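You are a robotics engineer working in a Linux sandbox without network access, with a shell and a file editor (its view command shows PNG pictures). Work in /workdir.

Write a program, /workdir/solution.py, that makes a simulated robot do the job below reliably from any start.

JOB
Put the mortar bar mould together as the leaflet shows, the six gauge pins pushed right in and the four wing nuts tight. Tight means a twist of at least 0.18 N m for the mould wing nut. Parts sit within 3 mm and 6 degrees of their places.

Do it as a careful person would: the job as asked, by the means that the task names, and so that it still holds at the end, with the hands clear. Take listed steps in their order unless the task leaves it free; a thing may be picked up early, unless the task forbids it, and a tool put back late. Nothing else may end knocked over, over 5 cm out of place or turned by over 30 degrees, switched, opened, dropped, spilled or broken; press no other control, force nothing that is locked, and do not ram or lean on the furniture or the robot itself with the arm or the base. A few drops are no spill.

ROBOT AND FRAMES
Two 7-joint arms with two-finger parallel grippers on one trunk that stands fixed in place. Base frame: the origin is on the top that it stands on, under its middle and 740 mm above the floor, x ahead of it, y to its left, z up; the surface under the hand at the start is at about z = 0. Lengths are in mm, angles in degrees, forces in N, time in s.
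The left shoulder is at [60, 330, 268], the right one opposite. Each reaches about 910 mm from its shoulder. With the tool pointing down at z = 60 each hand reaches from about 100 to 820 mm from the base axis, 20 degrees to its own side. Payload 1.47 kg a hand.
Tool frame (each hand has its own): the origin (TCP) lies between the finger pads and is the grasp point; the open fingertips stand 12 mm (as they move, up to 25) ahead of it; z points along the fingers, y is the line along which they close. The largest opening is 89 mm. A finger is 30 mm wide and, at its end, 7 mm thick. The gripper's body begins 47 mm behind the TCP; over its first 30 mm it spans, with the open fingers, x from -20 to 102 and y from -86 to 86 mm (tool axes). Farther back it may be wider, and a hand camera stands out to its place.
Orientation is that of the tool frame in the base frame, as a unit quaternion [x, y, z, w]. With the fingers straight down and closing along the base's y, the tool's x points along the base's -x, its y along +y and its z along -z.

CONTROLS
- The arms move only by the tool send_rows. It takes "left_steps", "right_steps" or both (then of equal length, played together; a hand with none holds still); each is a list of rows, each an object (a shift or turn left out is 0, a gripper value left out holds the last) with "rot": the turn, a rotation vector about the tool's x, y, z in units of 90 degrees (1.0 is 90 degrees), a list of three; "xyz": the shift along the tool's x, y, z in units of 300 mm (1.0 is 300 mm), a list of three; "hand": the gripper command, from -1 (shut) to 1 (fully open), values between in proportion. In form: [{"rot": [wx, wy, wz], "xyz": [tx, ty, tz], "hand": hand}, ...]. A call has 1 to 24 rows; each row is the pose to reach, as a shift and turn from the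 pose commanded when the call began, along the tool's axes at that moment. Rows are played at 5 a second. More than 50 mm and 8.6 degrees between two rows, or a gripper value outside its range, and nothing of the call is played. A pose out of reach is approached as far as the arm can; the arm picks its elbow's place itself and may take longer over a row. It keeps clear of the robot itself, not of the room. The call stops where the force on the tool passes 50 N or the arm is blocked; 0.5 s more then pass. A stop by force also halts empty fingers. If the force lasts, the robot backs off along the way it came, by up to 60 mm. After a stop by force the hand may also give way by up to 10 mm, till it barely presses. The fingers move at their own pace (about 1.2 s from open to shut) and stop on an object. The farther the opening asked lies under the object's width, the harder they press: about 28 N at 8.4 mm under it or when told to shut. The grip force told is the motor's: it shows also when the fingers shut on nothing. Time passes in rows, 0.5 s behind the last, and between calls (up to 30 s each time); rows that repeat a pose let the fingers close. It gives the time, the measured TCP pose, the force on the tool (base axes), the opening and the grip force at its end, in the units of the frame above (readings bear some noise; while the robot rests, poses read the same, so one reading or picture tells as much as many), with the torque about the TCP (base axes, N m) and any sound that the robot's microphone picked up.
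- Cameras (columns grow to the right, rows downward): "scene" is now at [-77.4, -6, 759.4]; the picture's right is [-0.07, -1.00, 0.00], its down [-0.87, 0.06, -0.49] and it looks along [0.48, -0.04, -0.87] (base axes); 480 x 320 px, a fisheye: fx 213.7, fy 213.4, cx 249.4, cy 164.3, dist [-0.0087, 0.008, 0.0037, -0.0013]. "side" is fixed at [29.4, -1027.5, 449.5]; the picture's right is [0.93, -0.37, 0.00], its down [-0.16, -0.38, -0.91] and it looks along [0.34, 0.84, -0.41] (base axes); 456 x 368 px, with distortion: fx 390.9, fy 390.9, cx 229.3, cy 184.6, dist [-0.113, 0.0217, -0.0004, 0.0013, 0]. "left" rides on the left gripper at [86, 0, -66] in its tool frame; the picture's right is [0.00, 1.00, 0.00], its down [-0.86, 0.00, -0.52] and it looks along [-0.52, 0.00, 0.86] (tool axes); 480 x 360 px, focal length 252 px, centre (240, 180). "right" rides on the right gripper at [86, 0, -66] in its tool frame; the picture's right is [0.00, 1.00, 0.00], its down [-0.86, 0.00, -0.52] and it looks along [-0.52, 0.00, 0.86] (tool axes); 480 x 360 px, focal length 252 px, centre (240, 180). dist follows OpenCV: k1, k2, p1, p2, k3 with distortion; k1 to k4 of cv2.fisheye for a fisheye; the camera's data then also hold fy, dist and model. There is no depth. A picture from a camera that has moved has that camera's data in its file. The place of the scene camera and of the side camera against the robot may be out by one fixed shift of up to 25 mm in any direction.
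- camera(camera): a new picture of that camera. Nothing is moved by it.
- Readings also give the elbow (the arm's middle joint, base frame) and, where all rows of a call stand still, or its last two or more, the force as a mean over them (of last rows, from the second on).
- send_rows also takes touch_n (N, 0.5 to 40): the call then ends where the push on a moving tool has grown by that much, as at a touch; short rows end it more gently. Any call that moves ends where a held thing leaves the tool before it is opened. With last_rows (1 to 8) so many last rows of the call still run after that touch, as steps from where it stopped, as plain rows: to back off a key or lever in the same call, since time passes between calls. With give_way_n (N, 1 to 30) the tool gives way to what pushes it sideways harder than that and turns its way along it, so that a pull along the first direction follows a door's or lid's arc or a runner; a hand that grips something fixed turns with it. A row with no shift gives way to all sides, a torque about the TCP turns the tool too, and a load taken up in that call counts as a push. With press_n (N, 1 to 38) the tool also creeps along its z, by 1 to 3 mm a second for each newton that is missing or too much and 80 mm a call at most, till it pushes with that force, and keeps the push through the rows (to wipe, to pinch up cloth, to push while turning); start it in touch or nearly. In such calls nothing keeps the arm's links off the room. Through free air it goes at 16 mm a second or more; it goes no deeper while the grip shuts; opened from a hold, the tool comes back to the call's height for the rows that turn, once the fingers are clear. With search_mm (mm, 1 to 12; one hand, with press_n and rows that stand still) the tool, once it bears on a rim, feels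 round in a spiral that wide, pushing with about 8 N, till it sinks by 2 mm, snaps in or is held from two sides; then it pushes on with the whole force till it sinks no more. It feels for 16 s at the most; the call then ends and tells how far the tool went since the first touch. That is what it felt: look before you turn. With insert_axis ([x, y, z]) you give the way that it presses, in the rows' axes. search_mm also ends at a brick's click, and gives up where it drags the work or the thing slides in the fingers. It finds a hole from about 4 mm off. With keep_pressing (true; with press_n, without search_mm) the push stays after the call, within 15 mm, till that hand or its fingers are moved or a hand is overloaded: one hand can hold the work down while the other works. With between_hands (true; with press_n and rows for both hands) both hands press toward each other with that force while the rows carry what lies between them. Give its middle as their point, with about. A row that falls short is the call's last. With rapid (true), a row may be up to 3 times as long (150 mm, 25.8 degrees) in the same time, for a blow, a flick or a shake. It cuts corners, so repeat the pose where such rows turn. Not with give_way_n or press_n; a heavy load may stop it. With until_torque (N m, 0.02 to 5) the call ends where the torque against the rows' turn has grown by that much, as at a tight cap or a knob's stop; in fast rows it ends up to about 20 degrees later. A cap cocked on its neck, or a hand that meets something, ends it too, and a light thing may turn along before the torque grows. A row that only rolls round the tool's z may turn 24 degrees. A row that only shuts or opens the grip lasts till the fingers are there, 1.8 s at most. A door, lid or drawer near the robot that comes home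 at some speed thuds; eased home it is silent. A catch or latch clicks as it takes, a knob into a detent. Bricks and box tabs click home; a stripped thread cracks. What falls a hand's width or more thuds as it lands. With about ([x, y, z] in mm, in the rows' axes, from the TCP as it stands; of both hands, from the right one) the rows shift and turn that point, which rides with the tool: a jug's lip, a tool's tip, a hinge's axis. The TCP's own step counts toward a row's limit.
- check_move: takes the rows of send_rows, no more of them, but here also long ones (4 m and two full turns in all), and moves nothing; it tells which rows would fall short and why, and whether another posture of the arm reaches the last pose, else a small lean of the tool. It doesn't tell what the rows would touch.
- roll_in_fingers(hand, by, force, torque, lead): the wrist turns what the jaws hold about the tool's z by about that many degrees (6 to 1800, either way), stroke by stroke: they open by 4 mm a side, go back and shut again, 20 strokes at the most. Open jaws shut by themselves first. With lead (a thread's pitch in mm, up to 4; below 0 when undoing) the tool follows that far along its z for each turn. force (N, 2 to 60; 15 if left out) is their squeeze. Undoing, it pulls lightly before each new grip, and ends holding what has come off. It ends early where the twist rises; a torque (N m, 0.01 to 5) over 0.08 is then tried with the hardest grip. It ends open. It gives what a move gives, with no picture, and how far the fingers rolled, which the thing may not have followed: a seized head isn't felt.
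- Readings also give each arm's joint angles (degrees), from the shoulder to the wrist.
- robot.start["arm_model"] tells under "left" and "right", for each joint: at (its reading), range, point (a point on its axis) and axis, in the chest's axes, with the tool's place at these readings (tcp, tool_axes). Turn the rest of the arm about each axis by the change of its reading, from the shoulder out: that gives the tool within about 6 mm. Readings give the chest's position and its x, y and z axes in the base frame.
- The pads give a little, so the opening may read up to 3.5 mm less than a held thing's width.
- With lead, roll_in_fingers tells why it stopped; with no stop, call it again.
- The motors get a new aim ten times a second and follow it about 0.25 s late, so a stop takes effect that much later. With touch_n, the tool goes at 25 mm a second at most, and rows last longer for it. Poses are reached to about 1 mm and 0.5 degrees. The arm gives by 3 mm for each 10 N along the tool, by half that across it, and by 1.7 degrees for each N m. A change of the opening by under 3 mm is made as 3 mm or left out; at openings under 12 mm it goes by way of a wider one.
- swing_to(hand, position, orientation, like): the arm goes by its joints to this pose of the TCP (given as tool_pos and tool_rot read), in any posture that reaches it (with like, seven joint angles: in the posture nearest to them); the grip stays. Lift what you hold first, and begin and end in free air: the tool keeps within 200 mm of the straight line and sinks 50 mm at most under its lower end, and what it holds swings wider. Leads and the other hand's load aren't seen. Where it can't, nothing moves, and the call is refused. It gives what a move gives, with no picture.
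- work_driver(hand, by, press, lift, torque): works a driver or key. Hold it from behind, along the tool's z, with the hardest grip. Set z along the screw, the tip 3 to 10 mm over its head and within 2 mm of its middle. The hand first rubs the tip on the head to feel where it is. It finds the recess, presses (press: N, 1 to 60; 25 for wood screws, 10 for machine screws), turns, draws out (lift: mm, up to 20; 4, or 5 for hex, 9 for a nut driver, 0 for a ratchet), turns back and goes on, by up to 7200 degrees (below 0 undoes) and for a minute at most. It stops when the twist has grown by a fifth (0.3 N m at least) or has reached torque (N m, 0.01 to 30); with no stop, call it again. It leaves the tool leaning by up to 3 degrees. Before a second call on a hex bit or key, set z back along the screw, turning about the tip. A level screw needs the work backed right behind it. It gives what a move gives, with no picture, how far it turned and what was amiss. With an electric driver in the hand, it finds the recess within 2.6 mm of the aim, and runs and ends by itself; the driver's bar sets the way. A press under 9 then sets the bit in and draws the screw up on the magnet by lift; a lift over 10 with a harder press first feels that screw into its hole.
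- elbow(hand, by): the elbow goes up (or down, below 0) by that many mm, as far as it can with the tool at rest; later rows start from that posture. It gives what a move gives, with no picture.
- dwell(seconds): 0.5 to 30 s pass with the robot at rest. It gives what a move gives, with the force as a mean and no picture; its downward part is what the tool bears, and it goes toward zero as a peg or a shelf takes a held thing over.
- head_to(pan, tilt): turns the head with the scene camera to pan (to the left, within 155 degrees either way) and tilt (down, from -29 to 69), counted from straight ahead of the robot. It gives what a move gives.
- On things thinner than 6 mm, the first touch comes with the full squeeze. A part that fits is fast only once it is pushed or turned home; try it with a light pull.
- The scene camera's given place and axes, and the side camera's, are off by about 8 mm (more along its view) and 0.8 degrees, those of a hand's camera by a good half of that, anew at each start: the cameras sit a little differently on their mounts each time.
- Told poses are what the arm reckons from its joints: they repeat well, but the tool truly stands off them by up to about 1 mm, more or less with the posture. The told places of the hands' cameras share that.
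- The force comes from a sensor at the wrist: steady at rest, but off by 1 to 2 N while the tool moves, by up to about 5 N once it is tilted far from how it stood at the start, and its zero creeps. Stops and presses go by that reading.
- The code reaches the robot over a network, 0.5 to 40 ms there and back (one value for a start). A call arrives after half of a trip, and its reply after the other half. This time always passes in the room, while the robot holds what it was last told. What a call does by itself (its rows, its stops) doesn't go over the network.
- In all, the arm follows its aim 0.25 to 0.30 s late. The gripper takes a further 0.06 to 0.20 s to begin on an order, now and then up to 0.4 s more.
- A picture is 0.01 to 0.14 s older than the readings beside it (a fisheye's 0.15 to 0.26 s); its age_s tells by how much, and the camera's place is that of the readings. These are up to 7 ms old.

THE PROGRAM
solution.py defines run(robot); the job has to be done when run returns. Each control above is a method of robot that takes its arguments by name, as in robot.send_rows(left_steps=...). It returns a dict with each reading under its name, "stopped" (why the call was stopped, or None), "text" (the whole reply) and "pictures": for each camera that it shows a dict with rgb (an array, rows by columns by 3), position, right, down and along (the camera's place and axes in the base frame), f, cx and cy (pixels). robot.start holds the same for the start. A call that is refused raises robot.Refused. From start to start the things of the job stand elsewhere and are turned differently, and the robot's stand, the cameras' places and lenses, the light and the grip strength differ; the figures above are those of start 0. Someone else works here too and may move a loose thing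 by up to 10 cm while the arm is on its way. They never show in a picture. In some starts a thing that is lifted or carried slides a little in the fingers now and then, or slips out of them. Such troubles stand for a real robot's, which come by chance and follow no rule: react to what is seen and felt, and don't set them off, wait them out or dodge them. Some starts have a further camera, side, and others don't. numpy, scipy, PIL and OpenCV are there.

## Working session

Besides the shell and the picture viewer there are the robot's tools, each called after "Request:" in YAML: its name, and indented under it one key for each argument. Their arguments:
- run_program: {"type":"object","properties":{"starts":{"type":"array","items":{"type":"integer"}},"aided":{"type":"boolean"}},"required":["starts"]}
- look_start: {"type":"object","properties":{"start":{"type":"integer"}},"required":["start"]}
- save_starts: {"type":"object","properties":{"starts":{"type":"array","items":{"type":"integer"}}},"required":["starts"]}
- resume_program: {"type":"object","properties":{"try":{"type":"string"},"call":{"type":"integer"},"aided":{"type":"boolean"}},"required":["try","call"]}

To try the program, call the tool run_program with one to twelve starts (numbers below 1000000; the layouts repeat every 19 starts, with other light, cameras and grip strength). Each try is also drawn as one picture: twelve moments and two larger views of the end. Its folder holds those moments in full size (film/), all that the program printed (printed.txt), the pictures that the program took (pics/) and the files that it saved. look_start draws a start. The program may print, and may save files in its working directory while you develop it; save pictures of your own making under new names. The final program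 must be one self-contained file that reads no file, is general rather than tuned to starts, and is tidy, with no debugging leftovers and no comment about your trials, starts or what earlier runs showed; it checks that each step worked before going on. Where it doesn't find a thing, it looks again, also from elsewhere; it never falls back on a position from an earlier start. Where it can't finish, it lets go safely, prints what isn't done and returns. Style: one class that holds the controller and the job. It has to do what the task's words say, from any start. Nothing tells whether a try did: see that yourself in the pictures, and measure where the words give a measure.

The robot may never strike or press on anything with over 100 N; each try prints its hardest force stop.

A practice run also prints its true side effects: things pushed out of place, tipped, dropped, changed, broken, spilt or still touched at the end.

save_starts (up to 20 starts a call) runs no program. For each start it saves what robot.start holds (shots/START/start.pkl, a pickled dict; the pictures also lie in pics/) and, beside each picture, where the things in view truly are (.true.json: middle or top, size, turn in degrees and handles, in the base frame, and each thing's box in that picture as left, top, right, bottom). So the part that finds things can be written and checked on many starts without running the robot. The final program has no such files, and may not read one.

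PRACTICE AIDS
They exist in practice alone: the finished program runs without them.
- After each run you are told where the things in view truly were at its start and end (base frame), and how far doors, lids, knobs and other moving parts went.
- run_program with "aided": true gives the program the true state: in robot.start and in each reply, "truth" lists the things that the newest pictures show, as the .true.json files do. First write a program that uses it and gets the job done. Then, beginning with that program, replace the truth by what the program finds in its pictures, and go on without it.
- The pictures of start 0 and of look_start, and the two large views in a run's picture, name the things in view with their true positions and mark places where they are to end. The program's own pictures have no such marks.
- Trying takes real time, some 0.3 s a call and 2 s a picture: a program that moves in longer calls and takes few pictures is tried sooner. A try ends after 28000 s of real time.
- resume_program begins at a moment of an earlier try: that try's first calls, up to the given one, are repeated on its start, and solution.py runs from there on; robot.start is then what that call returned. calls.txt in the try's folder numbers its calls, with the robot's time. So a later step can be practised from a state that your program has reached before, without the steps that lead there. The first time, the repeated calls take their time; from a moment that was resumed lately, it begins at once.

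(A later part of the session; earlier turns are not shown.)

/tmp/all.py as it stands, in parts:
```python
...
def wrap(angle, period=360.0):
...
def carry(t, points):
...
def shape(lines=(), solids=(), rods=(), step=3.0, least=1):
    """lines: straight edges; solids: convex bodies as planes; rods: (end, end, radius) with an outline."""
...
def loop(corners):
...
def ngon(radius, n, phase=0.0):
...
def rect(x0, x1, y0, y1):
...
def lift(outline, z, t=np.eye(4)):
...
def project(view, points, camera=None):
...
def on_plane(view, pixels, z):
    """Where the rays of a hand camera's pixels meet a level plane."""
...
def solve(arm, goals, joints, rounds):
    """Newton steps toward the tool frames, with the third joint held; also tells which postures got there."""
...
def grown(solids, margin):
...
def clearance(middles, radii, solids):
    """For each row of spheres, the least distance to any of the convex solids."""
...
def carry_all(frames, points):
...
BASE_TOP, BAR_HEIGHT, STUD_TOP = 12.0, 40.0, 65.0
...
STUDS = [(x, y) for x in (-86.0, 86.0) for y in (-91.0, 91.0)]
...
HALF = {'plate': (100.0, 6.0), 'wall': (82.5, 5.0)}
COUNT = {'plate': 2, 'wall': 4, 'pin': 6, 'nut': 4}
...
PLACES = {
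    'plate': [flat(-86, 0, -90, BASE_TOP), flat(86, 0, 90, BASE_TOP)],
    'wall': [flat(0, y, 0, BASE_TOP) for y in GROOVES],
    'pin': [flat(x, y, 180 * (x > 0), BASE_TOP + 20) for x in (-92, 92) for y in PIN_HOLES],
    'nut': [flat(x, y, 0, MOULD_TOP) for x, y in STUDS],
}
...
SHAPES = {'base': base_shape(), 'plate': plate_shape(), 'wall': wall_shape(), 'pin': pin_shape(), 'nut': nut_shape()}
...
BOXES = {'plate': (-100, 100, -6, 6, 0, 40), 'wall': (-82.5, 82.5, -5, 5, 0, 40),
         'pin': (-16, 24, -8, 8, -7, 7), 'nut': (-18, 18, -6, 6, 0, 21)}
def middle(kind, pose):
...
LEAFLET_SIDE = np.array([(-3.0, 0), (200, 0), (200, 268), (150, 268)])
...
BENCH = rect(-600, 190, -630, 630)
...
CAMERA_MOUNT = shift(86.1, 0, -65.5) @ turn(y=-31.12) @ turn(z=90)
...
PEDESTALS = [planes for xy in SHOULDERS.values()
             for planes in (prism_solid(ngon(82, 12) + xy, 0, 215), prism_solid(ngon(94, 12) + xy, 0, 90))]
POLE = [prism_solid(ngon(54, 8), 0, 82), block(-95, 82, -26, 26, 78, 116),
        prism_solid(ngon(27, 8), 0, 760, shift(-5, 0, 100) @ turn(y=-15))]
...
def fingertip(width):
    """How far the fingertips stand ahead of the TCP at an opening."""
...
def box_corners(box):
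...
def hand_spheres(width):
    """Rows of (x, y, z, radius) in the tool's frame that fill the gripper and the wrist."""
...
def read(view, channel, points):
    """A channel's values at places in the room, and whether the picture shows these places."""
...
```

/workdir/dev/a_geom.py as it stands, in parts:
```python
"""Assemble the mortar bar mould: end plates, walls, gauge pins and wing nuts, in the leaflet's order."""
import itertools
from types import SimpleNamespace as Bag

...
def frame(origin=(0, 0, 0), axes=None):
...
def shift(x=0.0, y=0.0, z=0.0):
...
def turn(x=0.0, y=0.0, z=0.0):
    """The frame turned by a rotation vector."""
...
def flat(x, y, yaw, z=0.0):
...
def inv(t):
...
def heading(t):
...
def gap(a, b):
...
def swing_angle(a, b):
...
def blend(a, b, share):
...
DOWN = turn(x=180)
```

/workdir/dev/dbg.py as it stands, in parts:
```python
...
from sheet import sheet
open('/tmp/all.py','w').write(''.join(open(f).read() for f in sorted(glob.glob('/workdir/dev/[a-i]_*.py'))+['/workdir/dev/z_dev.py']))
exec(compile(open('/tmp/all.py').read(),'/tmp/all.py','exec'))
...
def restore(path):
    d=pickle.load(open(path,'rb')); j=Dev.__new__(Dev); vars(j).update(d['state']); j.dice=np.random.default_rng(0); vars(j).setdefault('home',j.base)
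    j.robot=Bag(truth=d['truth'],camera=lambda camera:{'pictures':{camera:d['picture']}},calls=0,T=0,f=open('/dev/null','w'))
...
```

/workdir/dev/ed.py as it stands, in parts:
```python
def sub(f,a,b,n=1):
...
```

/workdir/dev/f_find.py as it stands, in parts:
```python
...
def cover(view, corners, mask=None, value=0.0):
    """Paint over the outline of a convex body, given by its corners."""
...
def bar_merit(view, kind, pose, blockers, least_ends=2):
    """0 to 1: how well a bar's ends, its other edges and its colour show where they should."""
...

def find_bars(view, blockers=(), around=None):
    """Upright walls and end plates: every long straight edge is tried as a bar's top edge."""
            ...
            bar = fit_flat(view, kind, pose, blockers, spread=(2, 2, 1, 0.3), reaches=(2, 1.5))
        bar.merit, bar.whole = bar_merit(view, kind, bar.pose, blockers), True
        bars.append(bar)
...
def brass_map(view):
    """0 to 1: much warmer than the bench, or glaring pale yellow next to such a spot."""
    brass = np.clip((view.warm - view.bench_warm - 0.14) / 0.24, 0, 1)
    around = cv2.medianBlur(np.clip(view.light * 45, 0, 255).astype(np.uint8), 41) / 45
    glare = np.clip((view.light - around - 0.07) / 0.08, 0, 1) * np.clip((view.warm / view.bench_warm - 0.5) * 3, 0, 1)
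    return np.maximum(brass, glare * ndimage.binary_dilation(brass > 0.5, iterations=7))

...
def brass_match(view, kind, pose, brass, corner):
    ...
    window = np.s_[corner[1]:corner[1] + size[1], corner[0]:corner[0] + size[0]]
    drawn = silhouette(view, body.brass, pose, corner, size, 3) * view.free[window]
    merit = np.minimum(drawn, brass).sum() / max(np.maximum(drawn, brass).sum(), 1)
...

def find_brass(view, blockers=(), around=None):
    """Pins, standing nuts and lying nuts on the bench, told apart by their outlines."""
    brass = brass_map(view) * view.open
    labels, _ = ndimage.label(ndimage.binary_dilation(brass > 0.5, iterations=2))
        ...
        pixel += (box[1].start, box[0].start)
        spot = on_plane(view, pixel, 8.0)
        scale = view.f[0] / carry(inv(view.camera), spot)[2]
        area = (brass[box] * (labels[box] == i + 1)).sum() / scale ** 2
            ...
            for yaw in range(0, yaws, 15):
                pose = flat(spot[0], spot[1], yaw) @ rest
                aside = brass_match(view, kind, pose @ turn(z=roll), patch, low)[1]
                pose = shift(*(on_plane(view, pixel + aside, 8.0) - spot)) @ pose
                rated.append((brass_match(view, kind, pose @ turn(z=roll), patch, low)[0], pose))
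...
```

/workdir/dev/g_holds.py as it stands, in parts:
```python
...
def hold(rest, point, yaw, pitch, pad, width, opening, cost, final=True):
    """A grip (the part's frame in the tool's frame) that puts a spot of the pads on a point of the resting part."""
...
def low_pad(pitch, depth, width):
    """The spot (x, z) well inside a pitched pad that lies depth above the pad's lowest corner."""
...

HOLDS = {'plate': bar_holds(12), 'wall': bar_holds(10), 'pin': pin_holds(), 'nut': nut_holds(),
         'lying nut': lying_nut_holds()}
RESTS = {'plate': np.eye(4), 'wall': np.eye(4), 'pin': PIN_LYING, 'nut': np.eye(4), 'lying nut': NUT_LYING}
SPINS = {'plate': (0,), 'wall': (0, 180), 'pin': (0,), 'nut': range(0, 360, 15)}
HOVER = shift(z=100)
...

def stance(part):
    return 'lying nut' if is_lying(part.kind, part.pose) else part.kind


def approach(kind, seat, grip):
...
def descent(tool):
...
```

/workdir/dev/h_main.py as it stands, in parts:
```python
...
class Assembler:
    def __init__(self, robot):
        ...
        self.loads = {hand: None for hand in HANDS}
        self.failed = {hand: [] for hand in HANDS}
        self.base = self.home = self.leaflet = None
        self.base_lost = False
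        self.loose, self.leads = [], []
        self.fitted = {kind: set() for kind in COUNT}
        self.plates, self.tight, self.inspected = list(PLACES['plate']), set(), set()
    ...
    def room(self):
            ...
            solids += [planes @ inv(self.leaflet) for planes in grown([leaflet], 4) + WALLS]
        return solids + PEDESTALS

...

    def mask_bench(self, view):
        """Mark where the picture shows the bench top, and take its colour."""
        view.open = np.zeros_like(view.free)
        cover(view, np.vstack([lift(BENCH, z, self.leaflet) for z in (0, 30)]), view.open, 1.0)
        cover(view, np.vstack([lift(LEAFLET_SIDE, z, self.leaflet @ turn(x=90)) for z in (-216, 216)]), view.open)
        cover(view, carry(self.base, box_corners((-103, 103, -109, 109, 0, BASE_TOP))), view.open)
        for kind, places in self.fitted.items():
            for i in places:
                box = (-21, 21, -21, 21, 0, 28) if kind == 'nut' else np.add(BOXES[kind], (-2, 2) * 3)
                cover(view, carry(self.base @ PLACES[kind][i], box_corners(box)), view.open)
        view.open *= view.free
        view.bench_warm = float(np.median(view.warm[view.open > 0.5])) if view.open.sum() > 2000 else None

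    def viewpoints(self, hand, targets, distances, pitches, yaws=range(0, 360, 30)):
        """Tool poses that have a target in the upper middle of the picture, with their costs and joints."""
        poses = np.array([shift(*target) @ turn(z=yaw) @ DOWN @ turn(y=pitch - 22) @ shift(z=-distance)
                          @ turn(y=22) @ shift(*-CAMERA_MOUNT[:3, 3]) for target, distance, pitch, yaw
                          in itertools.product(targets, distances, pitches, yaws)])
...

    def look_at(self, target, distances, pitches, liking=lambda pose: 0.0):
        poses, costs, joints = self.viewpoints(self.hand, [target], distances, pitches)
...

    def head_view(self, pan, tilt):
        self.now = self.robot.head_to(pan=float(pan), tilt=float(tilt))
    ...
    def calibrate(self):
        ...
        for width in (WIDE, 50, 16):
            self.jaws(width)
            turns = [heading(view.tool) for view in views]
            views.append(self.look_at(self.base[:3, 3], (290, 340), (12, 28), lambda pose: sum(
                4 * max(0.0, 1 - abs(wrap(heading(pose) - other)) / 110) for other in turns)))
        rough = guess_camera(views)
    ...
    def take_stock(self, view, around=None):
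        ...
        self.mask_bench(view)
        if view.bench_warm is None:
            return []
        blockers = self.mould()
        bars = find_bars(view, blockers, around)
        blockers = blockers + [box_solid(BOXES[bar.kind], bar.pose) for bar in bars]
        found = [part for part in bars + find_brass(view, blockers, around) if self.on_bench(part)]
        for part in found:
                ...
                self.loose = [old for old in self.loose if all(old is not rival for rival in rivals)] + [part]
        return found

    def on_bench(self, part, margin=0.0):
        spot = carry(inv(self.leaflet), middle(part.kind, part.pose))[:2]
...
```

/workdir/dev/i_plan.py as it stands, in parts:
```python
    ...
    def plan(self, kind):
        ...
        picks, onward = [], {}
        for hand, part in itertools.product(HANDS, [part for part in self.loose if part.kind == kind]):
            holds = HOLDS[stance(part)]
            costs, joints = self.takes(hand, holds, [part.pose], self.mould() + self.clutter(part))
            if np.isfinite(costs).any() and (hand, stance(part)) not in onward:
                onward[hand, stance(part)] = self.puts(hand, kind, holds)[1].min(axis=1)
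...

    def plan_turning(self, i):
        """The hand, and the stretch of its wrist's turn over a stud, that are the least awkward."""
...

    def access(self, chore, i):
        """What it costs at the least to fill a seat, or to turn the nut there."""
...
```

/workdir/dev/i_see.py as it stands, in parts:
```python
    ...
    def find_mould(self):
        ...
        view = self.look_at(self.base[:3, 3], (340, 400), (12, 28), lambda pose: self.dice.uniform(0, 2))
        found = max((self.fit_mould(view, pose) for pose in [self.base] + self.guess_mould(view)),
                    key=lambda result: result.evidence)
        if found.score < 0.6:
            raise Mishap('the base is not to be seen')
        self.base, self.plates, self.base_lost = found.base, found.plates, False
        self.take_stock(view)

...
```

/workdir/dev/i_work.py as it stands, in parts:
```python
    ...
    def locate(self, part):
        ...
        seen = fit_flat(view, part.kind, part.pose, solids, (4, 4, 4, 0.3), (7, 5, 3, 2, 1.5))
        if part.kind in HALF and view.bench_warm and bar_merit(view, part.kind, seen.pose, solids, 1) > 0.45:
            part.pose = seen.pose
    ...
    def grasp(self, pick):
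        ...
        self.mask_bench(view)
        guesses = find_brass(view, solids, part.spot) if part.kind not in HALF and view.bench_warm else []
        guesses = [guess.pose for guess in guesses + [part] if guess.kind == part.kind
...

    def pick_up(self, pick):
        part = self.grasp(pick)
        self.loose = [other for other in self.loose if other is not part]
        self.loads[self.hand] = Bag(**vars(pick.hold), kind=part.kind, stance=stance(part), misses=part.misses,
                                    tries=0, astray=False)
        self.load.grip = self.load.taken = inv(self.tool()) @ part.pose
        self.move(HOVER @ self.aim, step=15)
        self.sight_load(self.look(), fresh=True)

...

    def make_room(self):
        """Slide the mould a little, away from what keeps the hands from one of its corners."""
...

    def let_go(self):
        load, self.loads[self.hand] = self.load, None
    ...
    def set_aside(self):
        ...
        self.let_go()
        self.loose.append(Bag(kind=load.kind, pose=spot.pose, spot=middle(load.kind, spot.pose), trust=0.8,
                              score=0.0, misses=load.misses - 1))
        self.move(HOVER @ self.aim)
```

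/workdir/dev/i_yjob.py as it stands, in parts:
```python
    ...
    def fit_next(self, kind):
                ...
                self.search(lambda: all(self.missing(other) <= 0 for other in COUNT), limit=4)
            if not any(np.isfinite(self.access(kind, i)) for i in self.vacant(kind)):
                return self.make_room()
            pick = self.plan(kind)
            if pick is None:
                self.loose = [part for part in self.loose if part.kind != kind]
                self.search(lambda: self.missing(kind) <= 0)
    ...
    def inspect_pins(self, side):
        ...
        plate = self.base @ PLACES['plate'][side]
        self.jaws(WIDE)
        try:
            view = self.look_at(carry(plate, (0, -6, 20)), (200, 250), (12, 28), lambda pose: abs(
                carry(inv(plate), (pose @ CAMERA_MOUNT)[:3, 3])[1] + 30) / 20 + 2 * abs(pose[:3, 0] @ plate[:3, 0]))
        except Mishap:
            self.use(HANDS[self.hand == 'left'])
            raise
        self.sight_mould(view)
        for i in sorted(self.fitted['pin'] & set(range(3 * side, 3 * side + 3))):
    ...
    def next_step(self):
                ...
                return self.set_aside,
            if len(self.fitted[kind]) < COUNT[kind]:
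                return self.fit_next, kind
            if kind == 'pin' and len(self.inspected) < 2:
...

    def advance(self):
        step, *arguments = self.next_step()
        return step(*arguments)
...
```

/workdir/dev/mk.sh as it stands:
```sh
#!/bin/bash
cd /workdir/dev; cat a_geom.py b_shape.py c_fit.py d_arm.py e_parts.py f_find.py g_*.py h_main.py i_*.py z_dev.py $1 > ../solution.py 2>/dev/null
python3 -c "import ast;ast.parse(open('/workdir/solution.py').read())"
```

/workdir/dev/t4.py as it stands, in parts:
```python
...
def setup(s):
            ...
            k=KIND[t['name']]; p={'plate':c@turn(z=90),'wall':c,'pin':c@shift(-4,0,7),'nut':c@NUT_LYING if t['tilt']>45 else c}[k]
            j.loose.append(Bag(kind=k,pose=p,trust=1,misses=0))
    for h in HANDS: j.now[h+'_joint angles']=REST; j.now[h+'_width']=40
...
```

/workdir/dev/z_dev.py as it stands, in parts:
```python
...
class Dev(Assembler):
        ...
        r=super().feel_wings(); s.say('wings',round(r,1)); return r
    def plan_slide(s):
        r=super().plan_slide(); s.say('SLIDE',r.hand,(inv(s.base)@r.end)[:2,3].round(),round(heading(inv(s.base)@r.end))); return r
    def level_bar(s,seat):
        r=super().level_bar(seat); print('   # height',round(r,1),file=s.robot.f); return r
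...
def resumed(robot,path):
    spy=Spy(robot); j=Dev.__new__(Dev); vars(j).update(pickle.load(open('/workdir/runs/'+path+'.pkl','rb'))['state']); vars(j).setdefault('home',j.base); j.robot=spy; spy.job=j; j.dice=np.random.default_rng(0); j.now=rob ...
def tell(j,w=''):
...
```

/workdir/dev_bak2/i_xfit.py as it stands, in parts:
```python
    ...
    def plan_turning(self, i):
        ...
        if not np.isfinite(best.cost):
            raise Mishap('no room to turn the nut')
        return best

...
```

```bash
cd /workdir/dev; python3 - <<'E'
from ed import sub
s=open('i_plan.py').read()
a=s.index("    def access(")
s=s[:a]+'''    def foresee(self, base, chore, i):
        """What it will cost to fill a seat, or to turn the nut there, with the base at a pose; 20 if it is cramped."""
        later, kinds = copy.copy(self), list(COUNT)
        later.base, later.loose, later.margin = base, [], 6.0
        ready = kinds if chore == 'turn' else kinds[:kinds.index(chore) + 1]
        later.fitted = {kind: set(range(COUNT[kind] * (kind in ready))) for kind in kinds}
        if chore == 'turn':
            return min(later.plan_turning(i).cost, 20)
        holds = [option for option in HOLDS['lying nut' if chore == 'nut' else chore] if option.final]
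        return min([later.puts(hand, chore, holds, [i])[1].min() for hand in HANDS] + [20])

    def free_pulls(self):
        """Pulls on a stud that leave the base close to where it stood at first, and that push nothing."""
        rim = np.vstack([np.linspace(a, b, 20) for a, b in loop(lift(rect(-104, 104, -108, 108), 8))])
        pulls = []
        for i, way in itertools.product(self.vacant('nut'), np.vstack([ngon(20, 6), ngon(39, 12), ngon(58, 12, 15)])):
            end = self.base @ trailing(STUDS[i], way)
            swept = carry_all(np.array([blend(self.base, end, share) for share in np.linspace(0, 1, 6)]), rim)
            spaces = (clearance(swept, np.zeros(len(rim)), [solid]) for solid in self.room() + self.clutter())
            if gap(end, self.home) < 40 and swing_angle(end, self.home) < 20 and \\
                    all(space.min() > min(space[0], 6) - 0.5 for space in spaces):
                pulls.append(Bag(stud=i, way=self.base[:3, :2] @ way, end=end))
        return pulls

    def plan_pull(self):
        """A pull that gets the base away from what would keep the hands from one of its seats, if one is needed."""
        chores = [(kind, i) for kind in COUNT for i in self.vacant(kind)] + [('turn', i) for i in range(len(STUDS))]
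        cramped = [chore for chore in chores if self.foresee(self.base, *chore) == 20]

        def best(pulls, among):
            for pull in pulls:
                costs = np.array([self.foresee(pull.end, *chore) for chore in among])
                pull.cramped, pull.cost = np.sum(costs == 20), costs.sum() + gap(self.base, pull.end) / 40
            return sorted((pull for pull in pulls if pull.cramped < len(cramped)), key=lambda pull: pull.cost)

        for pull in best(best(self.free_pulls(), cramped)[:8], chores) if cramped else []:
            tools = [PLACES['nut'][pull.stud] @ turn(z=yaw) @ PULLING for yaw in range(0, 360, 30)]
            chains = [descent(self.base @ tool) + descent(shift(*pull.way) @ self.base @ tool)[::-1] for tool in tools]
            for pull.hand in (self.hand, HANDS[self.hand == 'left']):
                solids = self.mould(('nut', pull.stud)) + self.clutter()
                costs, joints = self.stations(pull.hand, chains, hand_spheres(30), solids)
                if costs.min() < 3:
                    pull.tool, pull.joints = tools[costs.argmin()], joints[costs.argmin()]
                    return pull
        return None
'''
open('i_plan.py','w').write(s)
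s=open('i_work.py').read()
a=s.index("    def make_room("); b=s.index("    def let_go(")
s=s[:a]+'''    def make_room(self, kind):
        """Before the parts of a kind go on, pull the base a little aside if it stands too cramped."""
        pull = self.plan_pull() if self.pulls < 4 else None
        if pull is None:
            self.roomy.add(kind)
            return
        self.pulls += 1
        self.use(pull.hand)
        self.jaws(30)
        self.travel(pull.joints, HOVER @ self.base @ pull.tool)
        self.sight_mould(self.look())
        self.move(shift(z=20) @ self.base @ pull.tool, step=15)
        self.move(self.base @ pull.tool, step=5, touch_n=6)
        self.jaws(0)
        self.glide(shift(*pull.way) @ self.aim, step=3, touch_n=30)
        self.aims[self.hand], self.base, self.base_lost = self.tool(), pull.end, True
        self.jaws(30)
        self.move(HOVER @ self.aim, step=15)

'''+s[b:]
open('i_work.py','w').write(s)
sub('i_yjob.py','''            if not any(np.isfinite(self.access(kind, i)) for i in self.vacant(kind)):
                return self.make_room()
''','')
sub('i_yjob.py','''            if len(self.fitted[kind]) < COUNT[kind]:
                return self.fit_next, kind''','''            if kind not in self.roomy:
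                return self.make_room, kind
            if len(self.fitted[kind]) < COUNT[kind]:
                return self.fit_next, kind''')
sub('i_yjob.py','''    def advance(self):
        step, *arguments = self.next_step()''','''    def advance(self):
        step, *arguments = self.next_step()''')
sub('i_xfit.py',"            return self.make_room()\n","            raise Mishap('no room to turn the nut')\n")
sub('h_main.py',"        self.base_lost = False\n","        self.base_lost, self.roomy, self.pulls, self.margin = False, set(), 0, 0.0\n")
sub('h_main.py',"return solids + PEDESTALS","return grown(solids + PEDESTALS, self.margin)")
sub('a_geom.py',"import itertools\n","import copy\nimport itertools\n")
sub('g_holds.py',"\n\n\ndef stance(",'''
PULLING = shift(z=3.5 + fingertip(6)) @ DOWN


def trailing(stud, way, drag_radius=110.0):
    """How the base slides and turns when it is pulled by a stud, all in its own frame."""
    lever = np.array([-stud[1], stud[0]]) / drag_radius
    slide = np.linalg.solve(np.eye(2) + np.outer(lever, lever), way)
    return flat(*slide, np.degrees(lever @ slide / drag_radius))


def stance(''')
sub('i_see.py','''        found = max((self.fit_mould(view, pose) for pose in [self.base] + self.guess_mould(view)),
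                    key=lambda result: result.evidence)
        if found.score < 0.6:''','''        found = max((self.fit_mould(view, pose) for pose in [self.base] + self.guess_mould(view)),
                    key=lambda result: result.evidence)
        # An edge is easily taken for the next one beside it.
        slips = [(0, 0), (12, 0), (-12, 0), (0, 10), (0, -10), (0, 50), (0, -50)]
        found = max((self.fit_mould(view, found.base @ shift(*slip)) for slip in slips), key=lambda result: result.evidence)
        if found.score < 0.6:''')
s=open('z_dev.py').read()
a=s.index("    def plan_slide("); b=s.index("    def level_bar(")
s=s[:a]+'''    def plan_pull(s):
        r=super().plan_pull()
        if r: s.say('PULL',r.hand,r.stud,r.way.round(),(r.end[:2,3]-s.base[:2,3]).round(),round(heading(inv(s.base)@r.end)),r.cramped)
        return r
    def find_mould(s):
        f=s.robot.f; s.robot.f=open('/dev/null','w'); g,s.fit_mould=s.fit_mould,lambda *a:Assembler.fit_mould(s,*a); s.robot.f=f
        try: super().find_mould()
        finally: del s.fit_mould
        s.say('FOUND',s.base[:2,3].round(1),round(heading(s.base),1),s.err('base',s.base))
'''+s[b:]
s=s.replace("vars(j).setdefault('home',j.base);","[vars(j).setdefault(*kv) for kv in dict(home=j.base,roomy={k for k in COUNT if j.fitted[k]},pulls=0,margin=0.).items()];")
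s=s.replace("        f=s.robot.f; s.robot.f=open('/dev/null','w'); g,s.fit_mould=s.fit_mould,lambda *a:Assembler.fit_mould(s,*a); s.robot.f=f\n","        s.fit_mould=lambda *a:Assembler.fit_mould(s,*a)\n")
open('z_dev.py','w').write(s)
sub('dbg.py',"vars(j).setdefault('home',j.base)","[vars(j).setdefault(*kv) for kv in dict(home=j.base,roomy=set(),pulls=0,margin=0.).items()]")
E
cat > t22.py <<'E'
from t4lib import *
for s in map(int,sys.argv[1:]):
    j=setup(s); j.home=j.base; T=time.time()
    for k in range(3):
        chores=[(kind,i) for kind in COUNT for i in j.vacant(kind)]+[('turn',i) for i in range(4)]
        c={ch:j.foresee(j.base,*ch) for ch in chores}
        print(s,j.base[:2,3].round(),{k:round(float(v),1) for k,v in c.items() if v>3},end=' ')
        if max(c.values())<20: break
        r=Assembler.plan_pull(j)
        if r is None: print('NOPULL',len(j.free_pulls()),end=' '); break
        print('PULL',r.hand,r.stud,r.way.round(),(r.end[:2,3]-j.base[:2,3]).round(),round(heading(inv(j.base)@r.end)),end=' '); j.base=r.end
    print(f'{time.time()-T:.0f}s',flush=True)
E
python3 t22.py $(seq 0 18)
```

```text
0 [313. -81.] {} 3s
1 [453.  46.] {} 3s
2 [301. -62.] {} 2s
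3 [346.  -4.] {} 2s
4 [344. -61.] {} 3s
5 [287. 239.] {('pin', 3): 20.0, ('turn', 2): 20.0} PULL left 0 [58.  4.  0.] [32. 16.] -13 5 [319. 255.] {} 26s
6 [379. 202.] {} 2s
7 [356. -48.] {} 3s
8 [324. -47.] {} 3s
9 [465. -18.] {} 3s
10 [286. 255.] {('pin', 1): 20.0, ('pin', 2): 20.0, ('turn', 1): 20.0} PULL left 2 [ 23. -31.   0.] [ 27. -27.] -2 10 [313. 228.] {} 28s
11 [ 373. -220.] {} 2s
12 [322. 200.] {('turn', 3): 20.0} PULL right 3 [-18. -55.   0.] [ -9. -24.] 15 12 [313. 176.] {} 31s
13 [341.   1.] {} 2s
14 [337. -19.] {} 2s
15 [ 396. -195.] {} 2s
16 [ 379. -128.] {} 2s
17 [338. -87.] {} 2s
18 [313.  29.] {} 2s
```

```bash
cd /workdir/dev; python3 - <<'E'
from dbg import *
ims=[]
for run,lo in (('030_start1',131),('030_start9',186)):
    n=0
    for p in sorted(glob.glob(f'/workdir/runs/{run}/v*.pkl'))[lo-1:]:
        j,v,d=restore(p)
        for t in d['truth']:
            if t['name']=='mould wing nut' and 14<t['centre'][2]<30:
                loc=carry(inv(j.base),t['centre']); eye=carry(inv(j.base),v.camera[:3,3]); px=project(v,np.array(t['centre'])).round().astype(int)
                if abs(eye[1]-loc[1])<90 and n<6 and 0<px[0]<480 and 0<px[1]<360:
                    print(p[14:],loc.round(),t['tilt'],round(t['yaw']-heading(j.base)),eye.round(),px); n+=1
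                    im=np.pad(v.rgb,((50,50),(50,50),(0,0)))[px[1]:px[1]+100,px[0]:px[0]+100]; ims.append(cv2.resize(im,None,fx=3,fy=3,interpolation=cv2.INTER_CUBIC))
sheet(ims,'/workdir/pics/s.png',4,1)
E
```

```text
030_start1/v131.pkl [ 54. -99.  24.] 0 -236 [132. -83. 337.] [283 170]
030_start1/v135.pkl [ 54. -99.  24.] 0 -236 [-211.  -78.  337.] [134 281]
030_start1/v149.pkl [ 54. -99.  24.] 0 -236 [-211.  -78.  337.] [135 281]
030_start1/v170.pkl [ 54. -99.  24.] 0 -236 [131. -83. 338.] [284 170]
030_start1/v176.pkl [ 54. -99.  24.] 0 -236 [-210.  -56.  340.] [301 297]
030_start1/v181.pkl [ 54. -99.  24.] 0 -236 [-358.  -82.  342.] [ 92 351]
030_start9/v186.pkl [ -5. -59.  18.] 90 -179 [-63.  14. 333.] [304  69]
030_start9/v191.pkl [ -5. -59.  18.] 90 -179 [132.  15. 325.] [303 320]
030_start9/v195.pkl [ -5. -59.  18.] 90 -179 [ 221. -115.  334.] [ 67 171]
030_start9/v219.pkl [ -5. -59.  18.] 90 -179 [-152.    6.  328.] [184 328]
030_start9/v234.pkl [ -5. -59.  18.] 90 -179 [ 222. -117.  335.] [ 65 170]
030_start9/v238.pkl [ -5. -59.  18.] 90 -179 [-252. -118.  334.] [430 179]
```

View /workdir/pics/s.png

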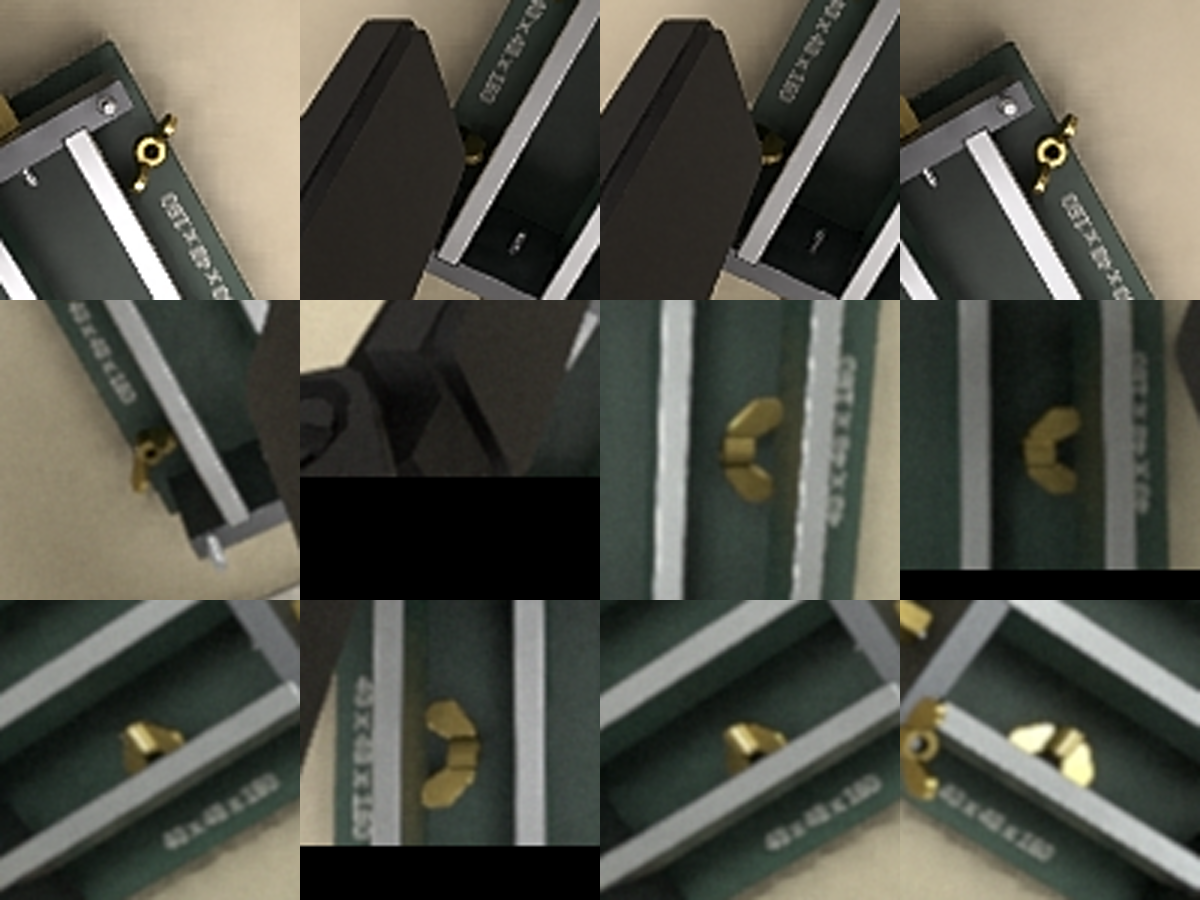

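```bash
cd /workdir/dev; python3 - <<'E'
from ed import sub
# --- finding
sub('f_find.py',"    around = cv2.medianBlur(np.clip(view.light * 45, 0, 255).astype(np.uint8), 41) / 45\n",
"    around = cv2.medianBlur(np.clip(view.light * 45, 0, 255).astype(np.uint8), 41) / 45\n    around = np.maximum(around, view.bench_light - 0.1)\n")
sub('f_find.py',"size, 3) * view.free[window]","size, 3) * view.floor[window]")
sub('f_find.py','''def find_brass(view, blockers=(), around=None):
    """Pins, standing nuts and lying nuts on the bench, told apart by their outlines."""
    brass = brass_map(view) * view.open''','''def find_brass(view, base, blockers, around=None):
    """Pins, standing nuts and lying nuts on the bench or on the base, told apart by their outlines."""
    brass = brass_map(view) * view.floor''')
sub('f_find.py',"        spot = on_plane(view, pixel, 8.0)\n","""        floor = BASE_TOP * np.all(np.abs(carry(inv(base), on_plane(view, pixel, BASE_TOP + 8))[:2]) < (100, 106))
        spot = on_plane(view, pixel, floor + 8)
""")
sub('f_find.py',"pose = flat(spot[0], spot[1], yaw) @ rest\n","pose = flat(spot[0], spot[1], yaw, floor) @ rest\n")
sub('f_find.py',"on_plane(view, pixel + aside, 8.0)","on_plane(view, pixel + aside, floor + 8)")
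sub('f_find.py',"""        thing.whole = bool(np.all(view.open[window][ndimage.binary_dilation(own)] > 0.5)) and \\
            min(box[0].start, box[1].start, brass.shape[0] - box[0].stop, brass.shape[1] - box[1].stop) > 0
""","""        whole = np.all(view.floor[window][ndimage.binary_dilation(own)] > 0.5) and \\
            min(box[0].start, box[1].start, brass.shape[0] - box[0].stop, brass.shape[1] - box[1].stop) > 0
        thing.whole, thing.floor = 1.0 if whole else 0.75 * bool(floor), floor
""")
sub('f_find.py',"bar.merit, bar.whole = bar_merit(view, kind, bar.pose, blockers), True","bar.merit, bar.whole, bar.floor = bar_merit(view, kind, bar.pose, blockers), 1.0, 0.0")
sub('f_find.py',"def find_bars(view, blockers=(), around=None):","def find_bars(view, blockers, around=None):")
s=open('h_main.py').read()
a=s.index("    def mask_bench("); b=s.index("    def viewpoints(")
s=s[:a]+'''    def mask_bench(self, view):
        """Mark where the picture shows the bench or the base (floor) and the bench alone (open); take its colour."""
        view.floor = np.zeros_like(view.free)
        cover(view, np.vstack([lift(BENCH, z, self.leaflet) for z in (0, 30)]), view.floor, 1.0)
        cover(view, np.vstack([lift(LEAFLET_SIDE, z, self.leaflet @ turn(x=90)) for z in (-216, 216)]), view.floor)
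        for kind, places in self.fitted.items():
            for i in places:
                box = (-21, 21, -21, 21, 0, 30) if kind == 'nut' else np.add(BOXES[kind], (-2, 2) * 3)
                cover(view, carry(self.base @ PLACES[kind][i], box_corners(box)), view.floor)
        view.floor *= view.free
        view.open = view.floor.copy()
        cover(view, carry(self.base, box_corners((-103, 103, -109, 109, 0, BASE_TOP))), view.open)
        if view.open.sum() > 2000:
            self.tints[self.hand] = [float(np.median(channel[view.open > 0.5])) for channel in (view.warm, view.light)]
        view.bench_warm, view.bench_light = self.tints[self.hand]

'''+s[b:]
a=s.index("    def look_at("); b=s.index("    def head_view(")
s=s[:a]+'''    def look_at(self, target, distances, pitches, liking=lambda pose: 0.0, hands=HANDS, width=WIDE):
        options = []
        for hand in [self.hand] if self.load else hands:
            poses, costs, joints = self.viewpoints(hand, [target], distances, pitches)
            costs = costs + 2 * self.effort(hand, joints) + [liking(pose) for pose in poses]
            k = costs.argmin()
            options.append(Bag(hand=hand, pose=poses[k], joints=joints[k], cost=costs[k]))
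        best = min(options, key=lambda option: option.cost)
        if not np.isfinite(best.cost):
            raise Mishap('no place to look from')
        self.use(best.hand)
        if self.load is None:
            self.jaws(width)
        self.travel(best.joints, best.pose)
        self.play([self.aim])
        return self.look()

'''+s[b:]
open('h_main.py','w').write(s)
sub('h_main.py',"            self.jaws(width)\n            turns =","            turns =")
sub('h_main.py',"/ 110) for other in turns)))","/ 110) for other in turns), [self.hand], width))")
sub('h_main.py',"""        if view.bench_warm is None:
            return []
""","")
sub('h_main.py',"find_brass(view, blockers, around)","find_brass(view, self.base, blockers, around)")
sub('h_main.py',"        self.failed = {","        self.tints = {hand: (0.3, 5.0) for hand in HANDS}\n        self.failed = {")
sub('h_main.py',"[part]\n        return found\n","[part]\n")
sub('h_main.py',"""        self.leads = []
        targets""","""        if self.leads and self.fitted['wall'] and not enough():
            self.look_down(self.base[:3, 3] + (*self.dice.normal(0, 15, 2), BASE_TOP))
        self.leads = []
        targets""")
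sub('h_main.py','''    def on_bench(''','''    def look_down(self, spot):
        """Take stock from right above a spot, from where the floors between the walls can be seen."""
        view = self.look_at(spot, (230, 270), (16, 22, 28))
        self.sight_mould(view, needed=False)
        self.take_stock(view, spot)

    def on_bench(''')
sub('i_work.py',"if part.kind in HALF and view.bench_warm and bar_merit","if part.kind in HALF and bar_merit")
sub('i_work.py',"find_brass(view, solids, part.spot) if part.kind not in HALF and view.bench_warm else []","[] if part.kind in HALF else find_brass(view, self.base, solids, part.spot)")
sub('i_work.py',"""trust=0.8,
                              score=0.0, misses""","""trust=0.8,
                              score=0.0, floor=0.0, misses""")
sub('i_yjob.py','''        self.jaws(WIDE)
        try:
            view = self.look_at(carry(plate, (0, -6, 20)), (200, 250), (12, 28), lambda pose: abs(
                carry(inv(plate), (pose @ CAMERA_MOUNT)[:3, 3])[1] + 30) / 20 + 2 * abs(pose[:3, 0] @ plate[:3, 0]))
        except Mishap:
            self.use(HANDS[self.hand == 'left'])
            raise
''','''        view = self.look_at(carry(plate, (0, -6, 20)), (200, 250), (12, 28), lambda pose: abs(
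            carry(inv(plate), (pose @ CAMERA_MOUNT)[:3, 3])[1] + 30) / 20 + 2 * abs(pose[:3, 0] @ plate[:3, 0]))
''')
# --- holds
sub('g_holds.py',"\n\nHOLDS = {",'''

def pinches(part, along):
    """Holds from all sides, at steps from a direction, that only serve to get a small part out of a tight spot."""
    holds, points = [], carry(part.pose, SHAPES[part.kind].points)
    for yaw in along + np.arange(0, 360, 15):
        turned = carry(turn(z=-yaw), points)
        low, high = turned.min(axis=0), turned.max(axis=0)
        point = carry(turn(z=yaw), (*(low + high)[:2] / 2, part.floor + 6))
        opening, askew = 6 * np.ceil((high[1] - low[1] + 9) / 6), abs(wrap(yaw - heading(part.pose), 90))
        for pitch, aside in [(0, x) for x in range(-12, 13, 2)] + [(-20, 0), (20, 0), (40, 0)]:
            pad = np.add(low_pad(pitch, 5, 16), (aside, 0))
            cost = askew / 15 + abs(aside) / 6 + abs(pitch) / 30
            holds.append(hold(part.pose, point, yaw, pitch, pad, None, opening, cost, False))
    return holds


def presses(part, along):
    """Holds that only set the tips of the shut fingers on top of a small part."""
    top = carry(part.pose, CROWNS[stance(part)])
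    return [hold(part.pose, top, yaw, 0, (x, fingertip(0)), None, 0, abs(x) / 6, False)
            for yaw in along + np.arange(0, 360, 30) for x in range(-12, 13, 3)]


CROWNS = {'pin': (-8, 0, 7), 'nut': (0, 0, 21), 'lying nut': (0, 6, 6)}
HOLDS = {''')
# --- planning
sub('i_plan.py',"[part for part in self.loose if part.kind == kind]):\n            holds = HOLDS","[part for part in self.loose if part.kind == kind]):\n            if part.floor or part.misses > 3 and kind not in HALF:\n                continue\n            holds = HOLDS")
sub('i_plan.py','''    def plan_turning(''','''    def plan_pinch(self, part, pose):
        """The best way to pinch a small part if it lay at a pose, if there is any."""
        holds = pinches(Bag(kind=part.kind, pose=pose, floor=part.floor), heading(self.base))
        picks = []
        for hand in HANDS:
            costs, joints = (a[:, 0] for a in self.takes(hand, holds, [pose], self.mould() + self.clutter(part)))
            costs += self.effort(hand, joints) + [option.cost for option in holds]
            k = costs.argmin()
            picks.append(Bag(hand=hand, hold=holds[k], joints=joints[k], cost=costs[k], way=None))
        return min((pick for pick in picks if np.isfinite(pick.cost)), key=lambda pick: pick.cost, default=None)

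    def plan_rake(self, part):
        """A way to draw a small part under the fingertips from a corner to where it can be pinched."""
        solids, holds = self.mould() + self.clutter(part), presses(part, heading(self.base))
        for way in np.vstack([ngon(30, 8), ngon(55, 8)]) @ self.base[:3, :2].T:
            space = clearance(part.spot + np.linspace(0, 1, 12)[:, None, None] * way, np.zeros(1), solids[1:] + POLE)
            if space.min() < min(space[0], 16) - 1 or not self.plan_pinch(part, shift(*way) @ part.pose):
                continue
            tools = [part.pose @ inv(option.grip) for option in holds]
            chains = [descent(tool) + [shift(*way / 2) @ tool] + descent(shift(*way) @ tool)[::-1] for tool in tools]
            for hand in (self.hand, HANDS[self.hand == 'left']):
                costs, joints = self.stations(hand, chains, hand_spheres(0), solids)
                k = (costs + [option.cost for option in holds]).argmin()
                if np.isfinite(costs[k]):
                    return Bag(hand=hand, hold=holds[k], joints=joints[k], way=way)
        raise Mishap(f'the {part.kind} cannot be got at')

    def plan_turning(''')
sub('i_work.py','''    def make_room(''','''    def retrieve(self, part):
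        """Get a small part that can't be taken in the usual ways out into the open."""
        self.loose = [other for other in self.loose if other is not part]
        self.leads.append(part.spot)
        self.look_down(part.spot)
        near = [other for other in self.loose if other.kind not in HALF and np.linalg.norm(other.spot - part.spot) < 25]
        if not near:
            raise Mishap(f'the {part.kind} is not where it was')
        part = near[0]
        pick = self.plan_pinch(part, part.pose) or self.plan_rake(part)
        goal = part.pose @ inv(pick.hold.grip)
        self.use(pick.hand)
        self.jaws(pick.hold.opening)
        self.travel(pick.joints, HOVER @ goal)
        self.move(shift(z=45) @ goal, step=15)
        if pick.way is None:
            self.move(goal, step=4, touch_n=6)
            if self.jaws(0) < 4:
                raise Mishap(f'the {part.kind} was not caught')
            self.take_up(part, pick.hold)
            self.load.astray = True
        else:
            self.move(shift(z=4) @ goal, step=5, touch_n=6)
            self.glide(shift(*pick.way) @ goal, step=3, press_n=5)
            part.spot, part.pose, part.misses = part.spot + pick.way, shift(*pick.way) @ part.pose, 4
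            self.move(HOVER @ self.aim, step=15)

    def make_room(''')
sub('i_work.py','''    def pick_up(self, pick):
        part = self.grasp(pick)
        self.loose = [other for other in self.loose if other is not part]
        self.loads[self.hand] = Bag(**vars(pick.hold), kind=part.kind, stance=stance(part), misses=part.misses,
                                    tries=0, astray=False)
        self.load.grip = self.load.taken = inv(self.tool()) @ part.pose
        self.move(HOVER @ self.aim, step=15)
''','''    def take_up(self, part, option):
        self.loose = [other for other in self.loose if other is not part]
        self.loads[self.hand] = Bag(**vars(option), kind=part.kind, stance=stance(part), misses=part.misses,
                                    tries=0, astray=False)
        self.load.grip = self.load.taken = inv(self.tool()) @ part.pose
        self.move(HOVER @ self.aim, step=15)

    def pick_up(self, pick):
        self.take_up(self.grasp(pick), pick.hold)
''')
sub('i_yjob.py','''            if pick is None:
                self.loose''','''            awkward = [part for part in self.loose if part.kind == kind and kind not in HALF]
            if pick is None and awkward:
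                self.retrieve(awkward[self.dice.integers(len(awkward))])
                return False
            if pick is None:
                self.loose''')
sub('z_dev.py',"pulls=0,margin=0.).items()];","pulls=0,margin=0.,tints={h:(.3,5.) for h in HANDS}).items()]; [vars(p).setdefault('floor',0.) for p in j.loose];")
sub('dbg.py',"pulls=0,margin=0.).items()]","pulls=0,margin=0.,tints={h:(.3,5.) for h in HANDS}).items()]; [vars(p).setdefault('floor',0.) for p in j.loose]")
sub('z_dev.py',"    def level_bar(","""    def retrieve(s,p):
        s.say('RETRIEVE',stance(p),p.spot.round(),p.floor,p.misses); return super().retrieve(p)
    def level_bar(""")
for f in ('t4.py','t4lib.py'): sub(f,"trust=1,misses=0","trust=1,misses=0,floor=0",0)
E
cat > t23.py <<'E'
"brass found on the base in saved views, against truth"
from dbg import *
for run in sys.argv[1:]:
    n=0
    for p in sorted(glob.glob(f'/workdir/runs/{run}/v*.pkl'))[8:]:
        d=pickle.load(open(p,'rb'))
        if not {'search','locate','inspect_pins','find_mould'}&set(d['where']): continue
        j,v,d=restore(p); j.mask_bench(v); n+=1
        F=find_brass(v,j.base,j.mould(),j.base[:3,3])
        for f in F:
            m=middle(f.kind,f.pose); T=[t for t in d['truth'] if t['name'] in('gauge pin','mould wing nut') and t['centre'][2]<28]
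            t=min(T,key=lambda t:np.linalg.norm(np.array(t['centre'])-m)) if T else None; e=np.linalg.norm(np.array(t['centre'])-m) if t else 99
            if f.floor and f.merit*f.whole>.3: print(p[14:-4],d['where'][-1],stance(f),carry(inv(j.base),m).round(),f'{f.merit:.2f} {f.score:.2f}',f.whole,'err',round(e,1), round(wrap(heading(f.pose)-t['yaw'],180)) if e<20 else '')
    print(run,n)
E
timeout 570 python3 t23.py 030_start9 030_start1 030_start0 030_start5
```

```text
030_start9/v186 search lying nut [ -5. -59.  18.] 0.87 0.72 0.75 err 0.3 -7
030_start9/v187 search pin [-12. -65.  19.] 0.62 0.44 0.75 err 9.3 48
030_start9/v191 search lying nut [ -5. -58.  18.] 0.88 0.62 0.75 err 0.7 4
030_start9/v195 search pin [  5. -51.  19.] 0.79 0.35 0.75 err 13.2 32
030_start9/v208 search pin [-14. -64.  19.] 0.71 0.45 0.75 err 10.4 44
030_start9/v216 search pin [-13. -61.  19.] 0.78 0.55 0.75 err 8.0 40
030_start9/v219 search lying nut [ -5. -59.  18.] 0.90 0.69 0.75 err 0.7 -5
030_start9/v222 search pin [-12. -64.  19.] 0.78 0.45 0.75 err 8.5 49
030_start9/v226 search lying nut [ -5. -58.  18.] 0.90 0.59 0.75 err 0.6 -9
030_start9/v234 search pin [-14. -64.  19.] 0.82 0.44 0.75 err 10.4 32
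030_start9/v238 search pin [  6. -66.  19.] 0.73 0.45 0.75 err 13.3 -47
030_start9/v247 search lying nut [ -4. -59.  18.] 0.85 0.71 0.75 err 1.0 -5
030_start9/v251 search pin [ -9. -68.  19.] 0.62 0.50 0.75 err 9.7 77
030_start9/v252 search pin [  6. -51.  19.] 0.80 0.32 0.75 err 13.7 34
030_start9/v259 search pin [ -9. -68.  19.] 0.54 0.47 0.75 err 9.9 71
030_start9/v261 search lying nut [ -5. -59.  18.] 0.89 0.70 0.75 err 0.8 -3
030_start9/v264 search pin [-15. -64.  19.] 0.82 0.39 0.75 err 10.9 33
030_start9/v266 search pin [  0. -68.  19.] 0.74 0.38 0.75 err 10.5 -64
030_start9/v272 search pin [ -9. -65.  19.] 0.61 0.51 0.75 err 7.5 47
030_start9/v276 search pin [ -9. -65.  19.] 0.79 0.57 0.75 err 7.4 46
030_start9/v277 search lying nut [ -5. -59.  18.] 0.88 0.74 0.75 err 0.6 -7
030_start9/v280 search pin [  5. -66.  19.] 0.78 0.35 0.75 err 12.3 -46
030_start9/v287 search pin [ -7. -67.  19.] 0.75 0.66 0.75 err 8.4 62
030_start9/v289 search lying nut [ -4. -59.  18.] 0.86 0.62 0.75 err 1.0 -4
030_start9/v290 search pin [-14. -65.  19.] 0.75 0.36 0.75 err 10.7 34
030_start9/v296 search pin [  0. -46.  19.] 0.56 0.45 0.75 err 14.5 70
030_start9/v303 search lying nut [ -5. -59.  18.] 0.88 0.65 0.75 err 0.5 -4
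030_start9/v304 search pin [  6. -52.  19.] 0.85 0.31 0.75 err 13.6 29
030_start9/v308 search pin [ -9. -47.  19.] 0.66 0.36 0.75 err 12.6 -57
030_start9/v315 search pin [ -1. -45.  19.] 0.51 0.43 0.75 err 15.1 -80
030_start9/v317 search lying nut [ -5. -59.  18.] 0.88 0.68 0.75 err 0.6 -6
030_start9/v318 search pin [-14. -65.  19.] 0.83 0.47 0.75 err 11.0 37
030_start9/v324 search pin [ -2. -67.  19.] 0.64 0.43 0.75 err 9.0 -73
030_start9/v331 search lying nut [ -5. -59.  18.] 0.88 0.72 0.75 err 0.6 -6
030_start9/v332 search pin [-10. -64.  19.] 0.78 0.48 0.75 err 7.2 43
030_start9/v338 search pin [-11. -67.  19.] 0.59 0.44 0.75 err 10.3 62
030_start9/v345 search lying nut [ -5. -59.  18.] 0.90 0.73 0.75 err 0.7 -5
030_start9/v346 search pin [  8. -55.  19.] 0.81 0.39 0.75 err 14.2 20
030_start9/v350 search pin [  4. -67.  19.] 0.71 0.38 0.75 err 12.2 -55
030_start9/v359 search lying nut [ -5. -59.  18.] 0.89 0.71 0.75 err 0.6 -6
030_start9/v360 search pin [  6. -51.  19.] 0.82 0.30 0.75 err 13.9 34
030_start9/v366 search pin [ -8. -44.  19.] 0.66 0.51 0.75 err 15.0 -81
030_start9/v373 search lying nut [ -5. -59.  18.] 0.90 0.75 0.75 err 0.7 -2
030_start9/v374 search pin [  8. -55.  19.] 0.84 0.35 0.75 err 14.3 16
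030_start9/v380 search pin [ -5. -68.  19.] 0.63 0.55 0.75 err 9.0 -87
030_start9 234
030_start1/v131 search nut [ 53. -99.  23.] 0.69 0.84 0.75 err 0.6 0
030_start1/v132 search nut [  53. -100.   23.] 0.83 0.88 0.75 err 1.1 -1
030_start1/v138 search nut [  53. -101.   23.] 0.81 0.86 0.75 err 1.7 1
030_start1/v152 search nut [  53. -100.   23.] 0.82 0.84 0.75 err 1.2 0
030_start1/v165 search nut [  53. -101.   23.] 0.88 0.89 0.75 err 1.7 0
030_start1/v170 search nut [  54. -100.   23.] 0.77 0.85 0.75 err 0.6 0
030_start1/v176 search nut [  55. -100.   23.] 0.82 0.68 0.75 err 0.9 -1
030_start1/v180 search nut [ 55. -99.  23.] 0.82 0.88 0.75 err 1.1 -1
030_start1/v184 search nut [  54. -100.   23.] 0.42 0.77 1.0 err 0.7 0
030_start1/v190 search nut [  53. -101.   23.] 0.84 0.81 0.75 err 1.6 -7
030_start1/v192 search nut [ 53. -99.  23.] 0.50 0.89 0.75 err 0.9 0
030_start1/v198 search nut [  54. -100.   23.] 0.46 0.79 1.0 err 0.9 0
030_start1/v206 search nut [  53. -101.   23.] 0.83 0.87 0.75 err 1.6 1
030_start1/v220 search nut [  53. -101.   23.] 0.85 0.88 0.75 err 1.5 0
030_start1/v234 search nut [  53. -101.   23.] 0.84 0.90 0.75 err 1.8 0
030_start1/v247 search nut [  53. -101.   23.] 0.86 0.85 0.75 err 2.1 2
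030_start1/v252 search nut [  54. -100.   23.] 0.76 0.85 1.0 err 0.6 0
030_start1/v258 search nut [  56. -100.   23.] 0.80 0.71 0.75 err 1.9 -1
030_start1/v262 search nut [ 55. -99.  23.] 0.82 0.86 0.75 err 1.1 0
030_start1/v266 search nut [  54. -100.   23.] 0.48 0.80 1.0 err 0.8 0
030_start1/v272 search nut [  53. -101.   23.] 0.84 0.89 0.75 err 1.6 1
030_start1/v280 search nut [  54. -100.   23.] 0.51 0.79 1.0 err 1.1 0
030_start1/v288 search nut [  53. -101.   23.] 0.81 0.84 0.75 err 1.6 0
030_start1/v302 search nut [  53. -101.   23.] 0.82 0.76 0.75 err 1.7 -9
030_start1 210
030_start0 29
030_start5 30
```

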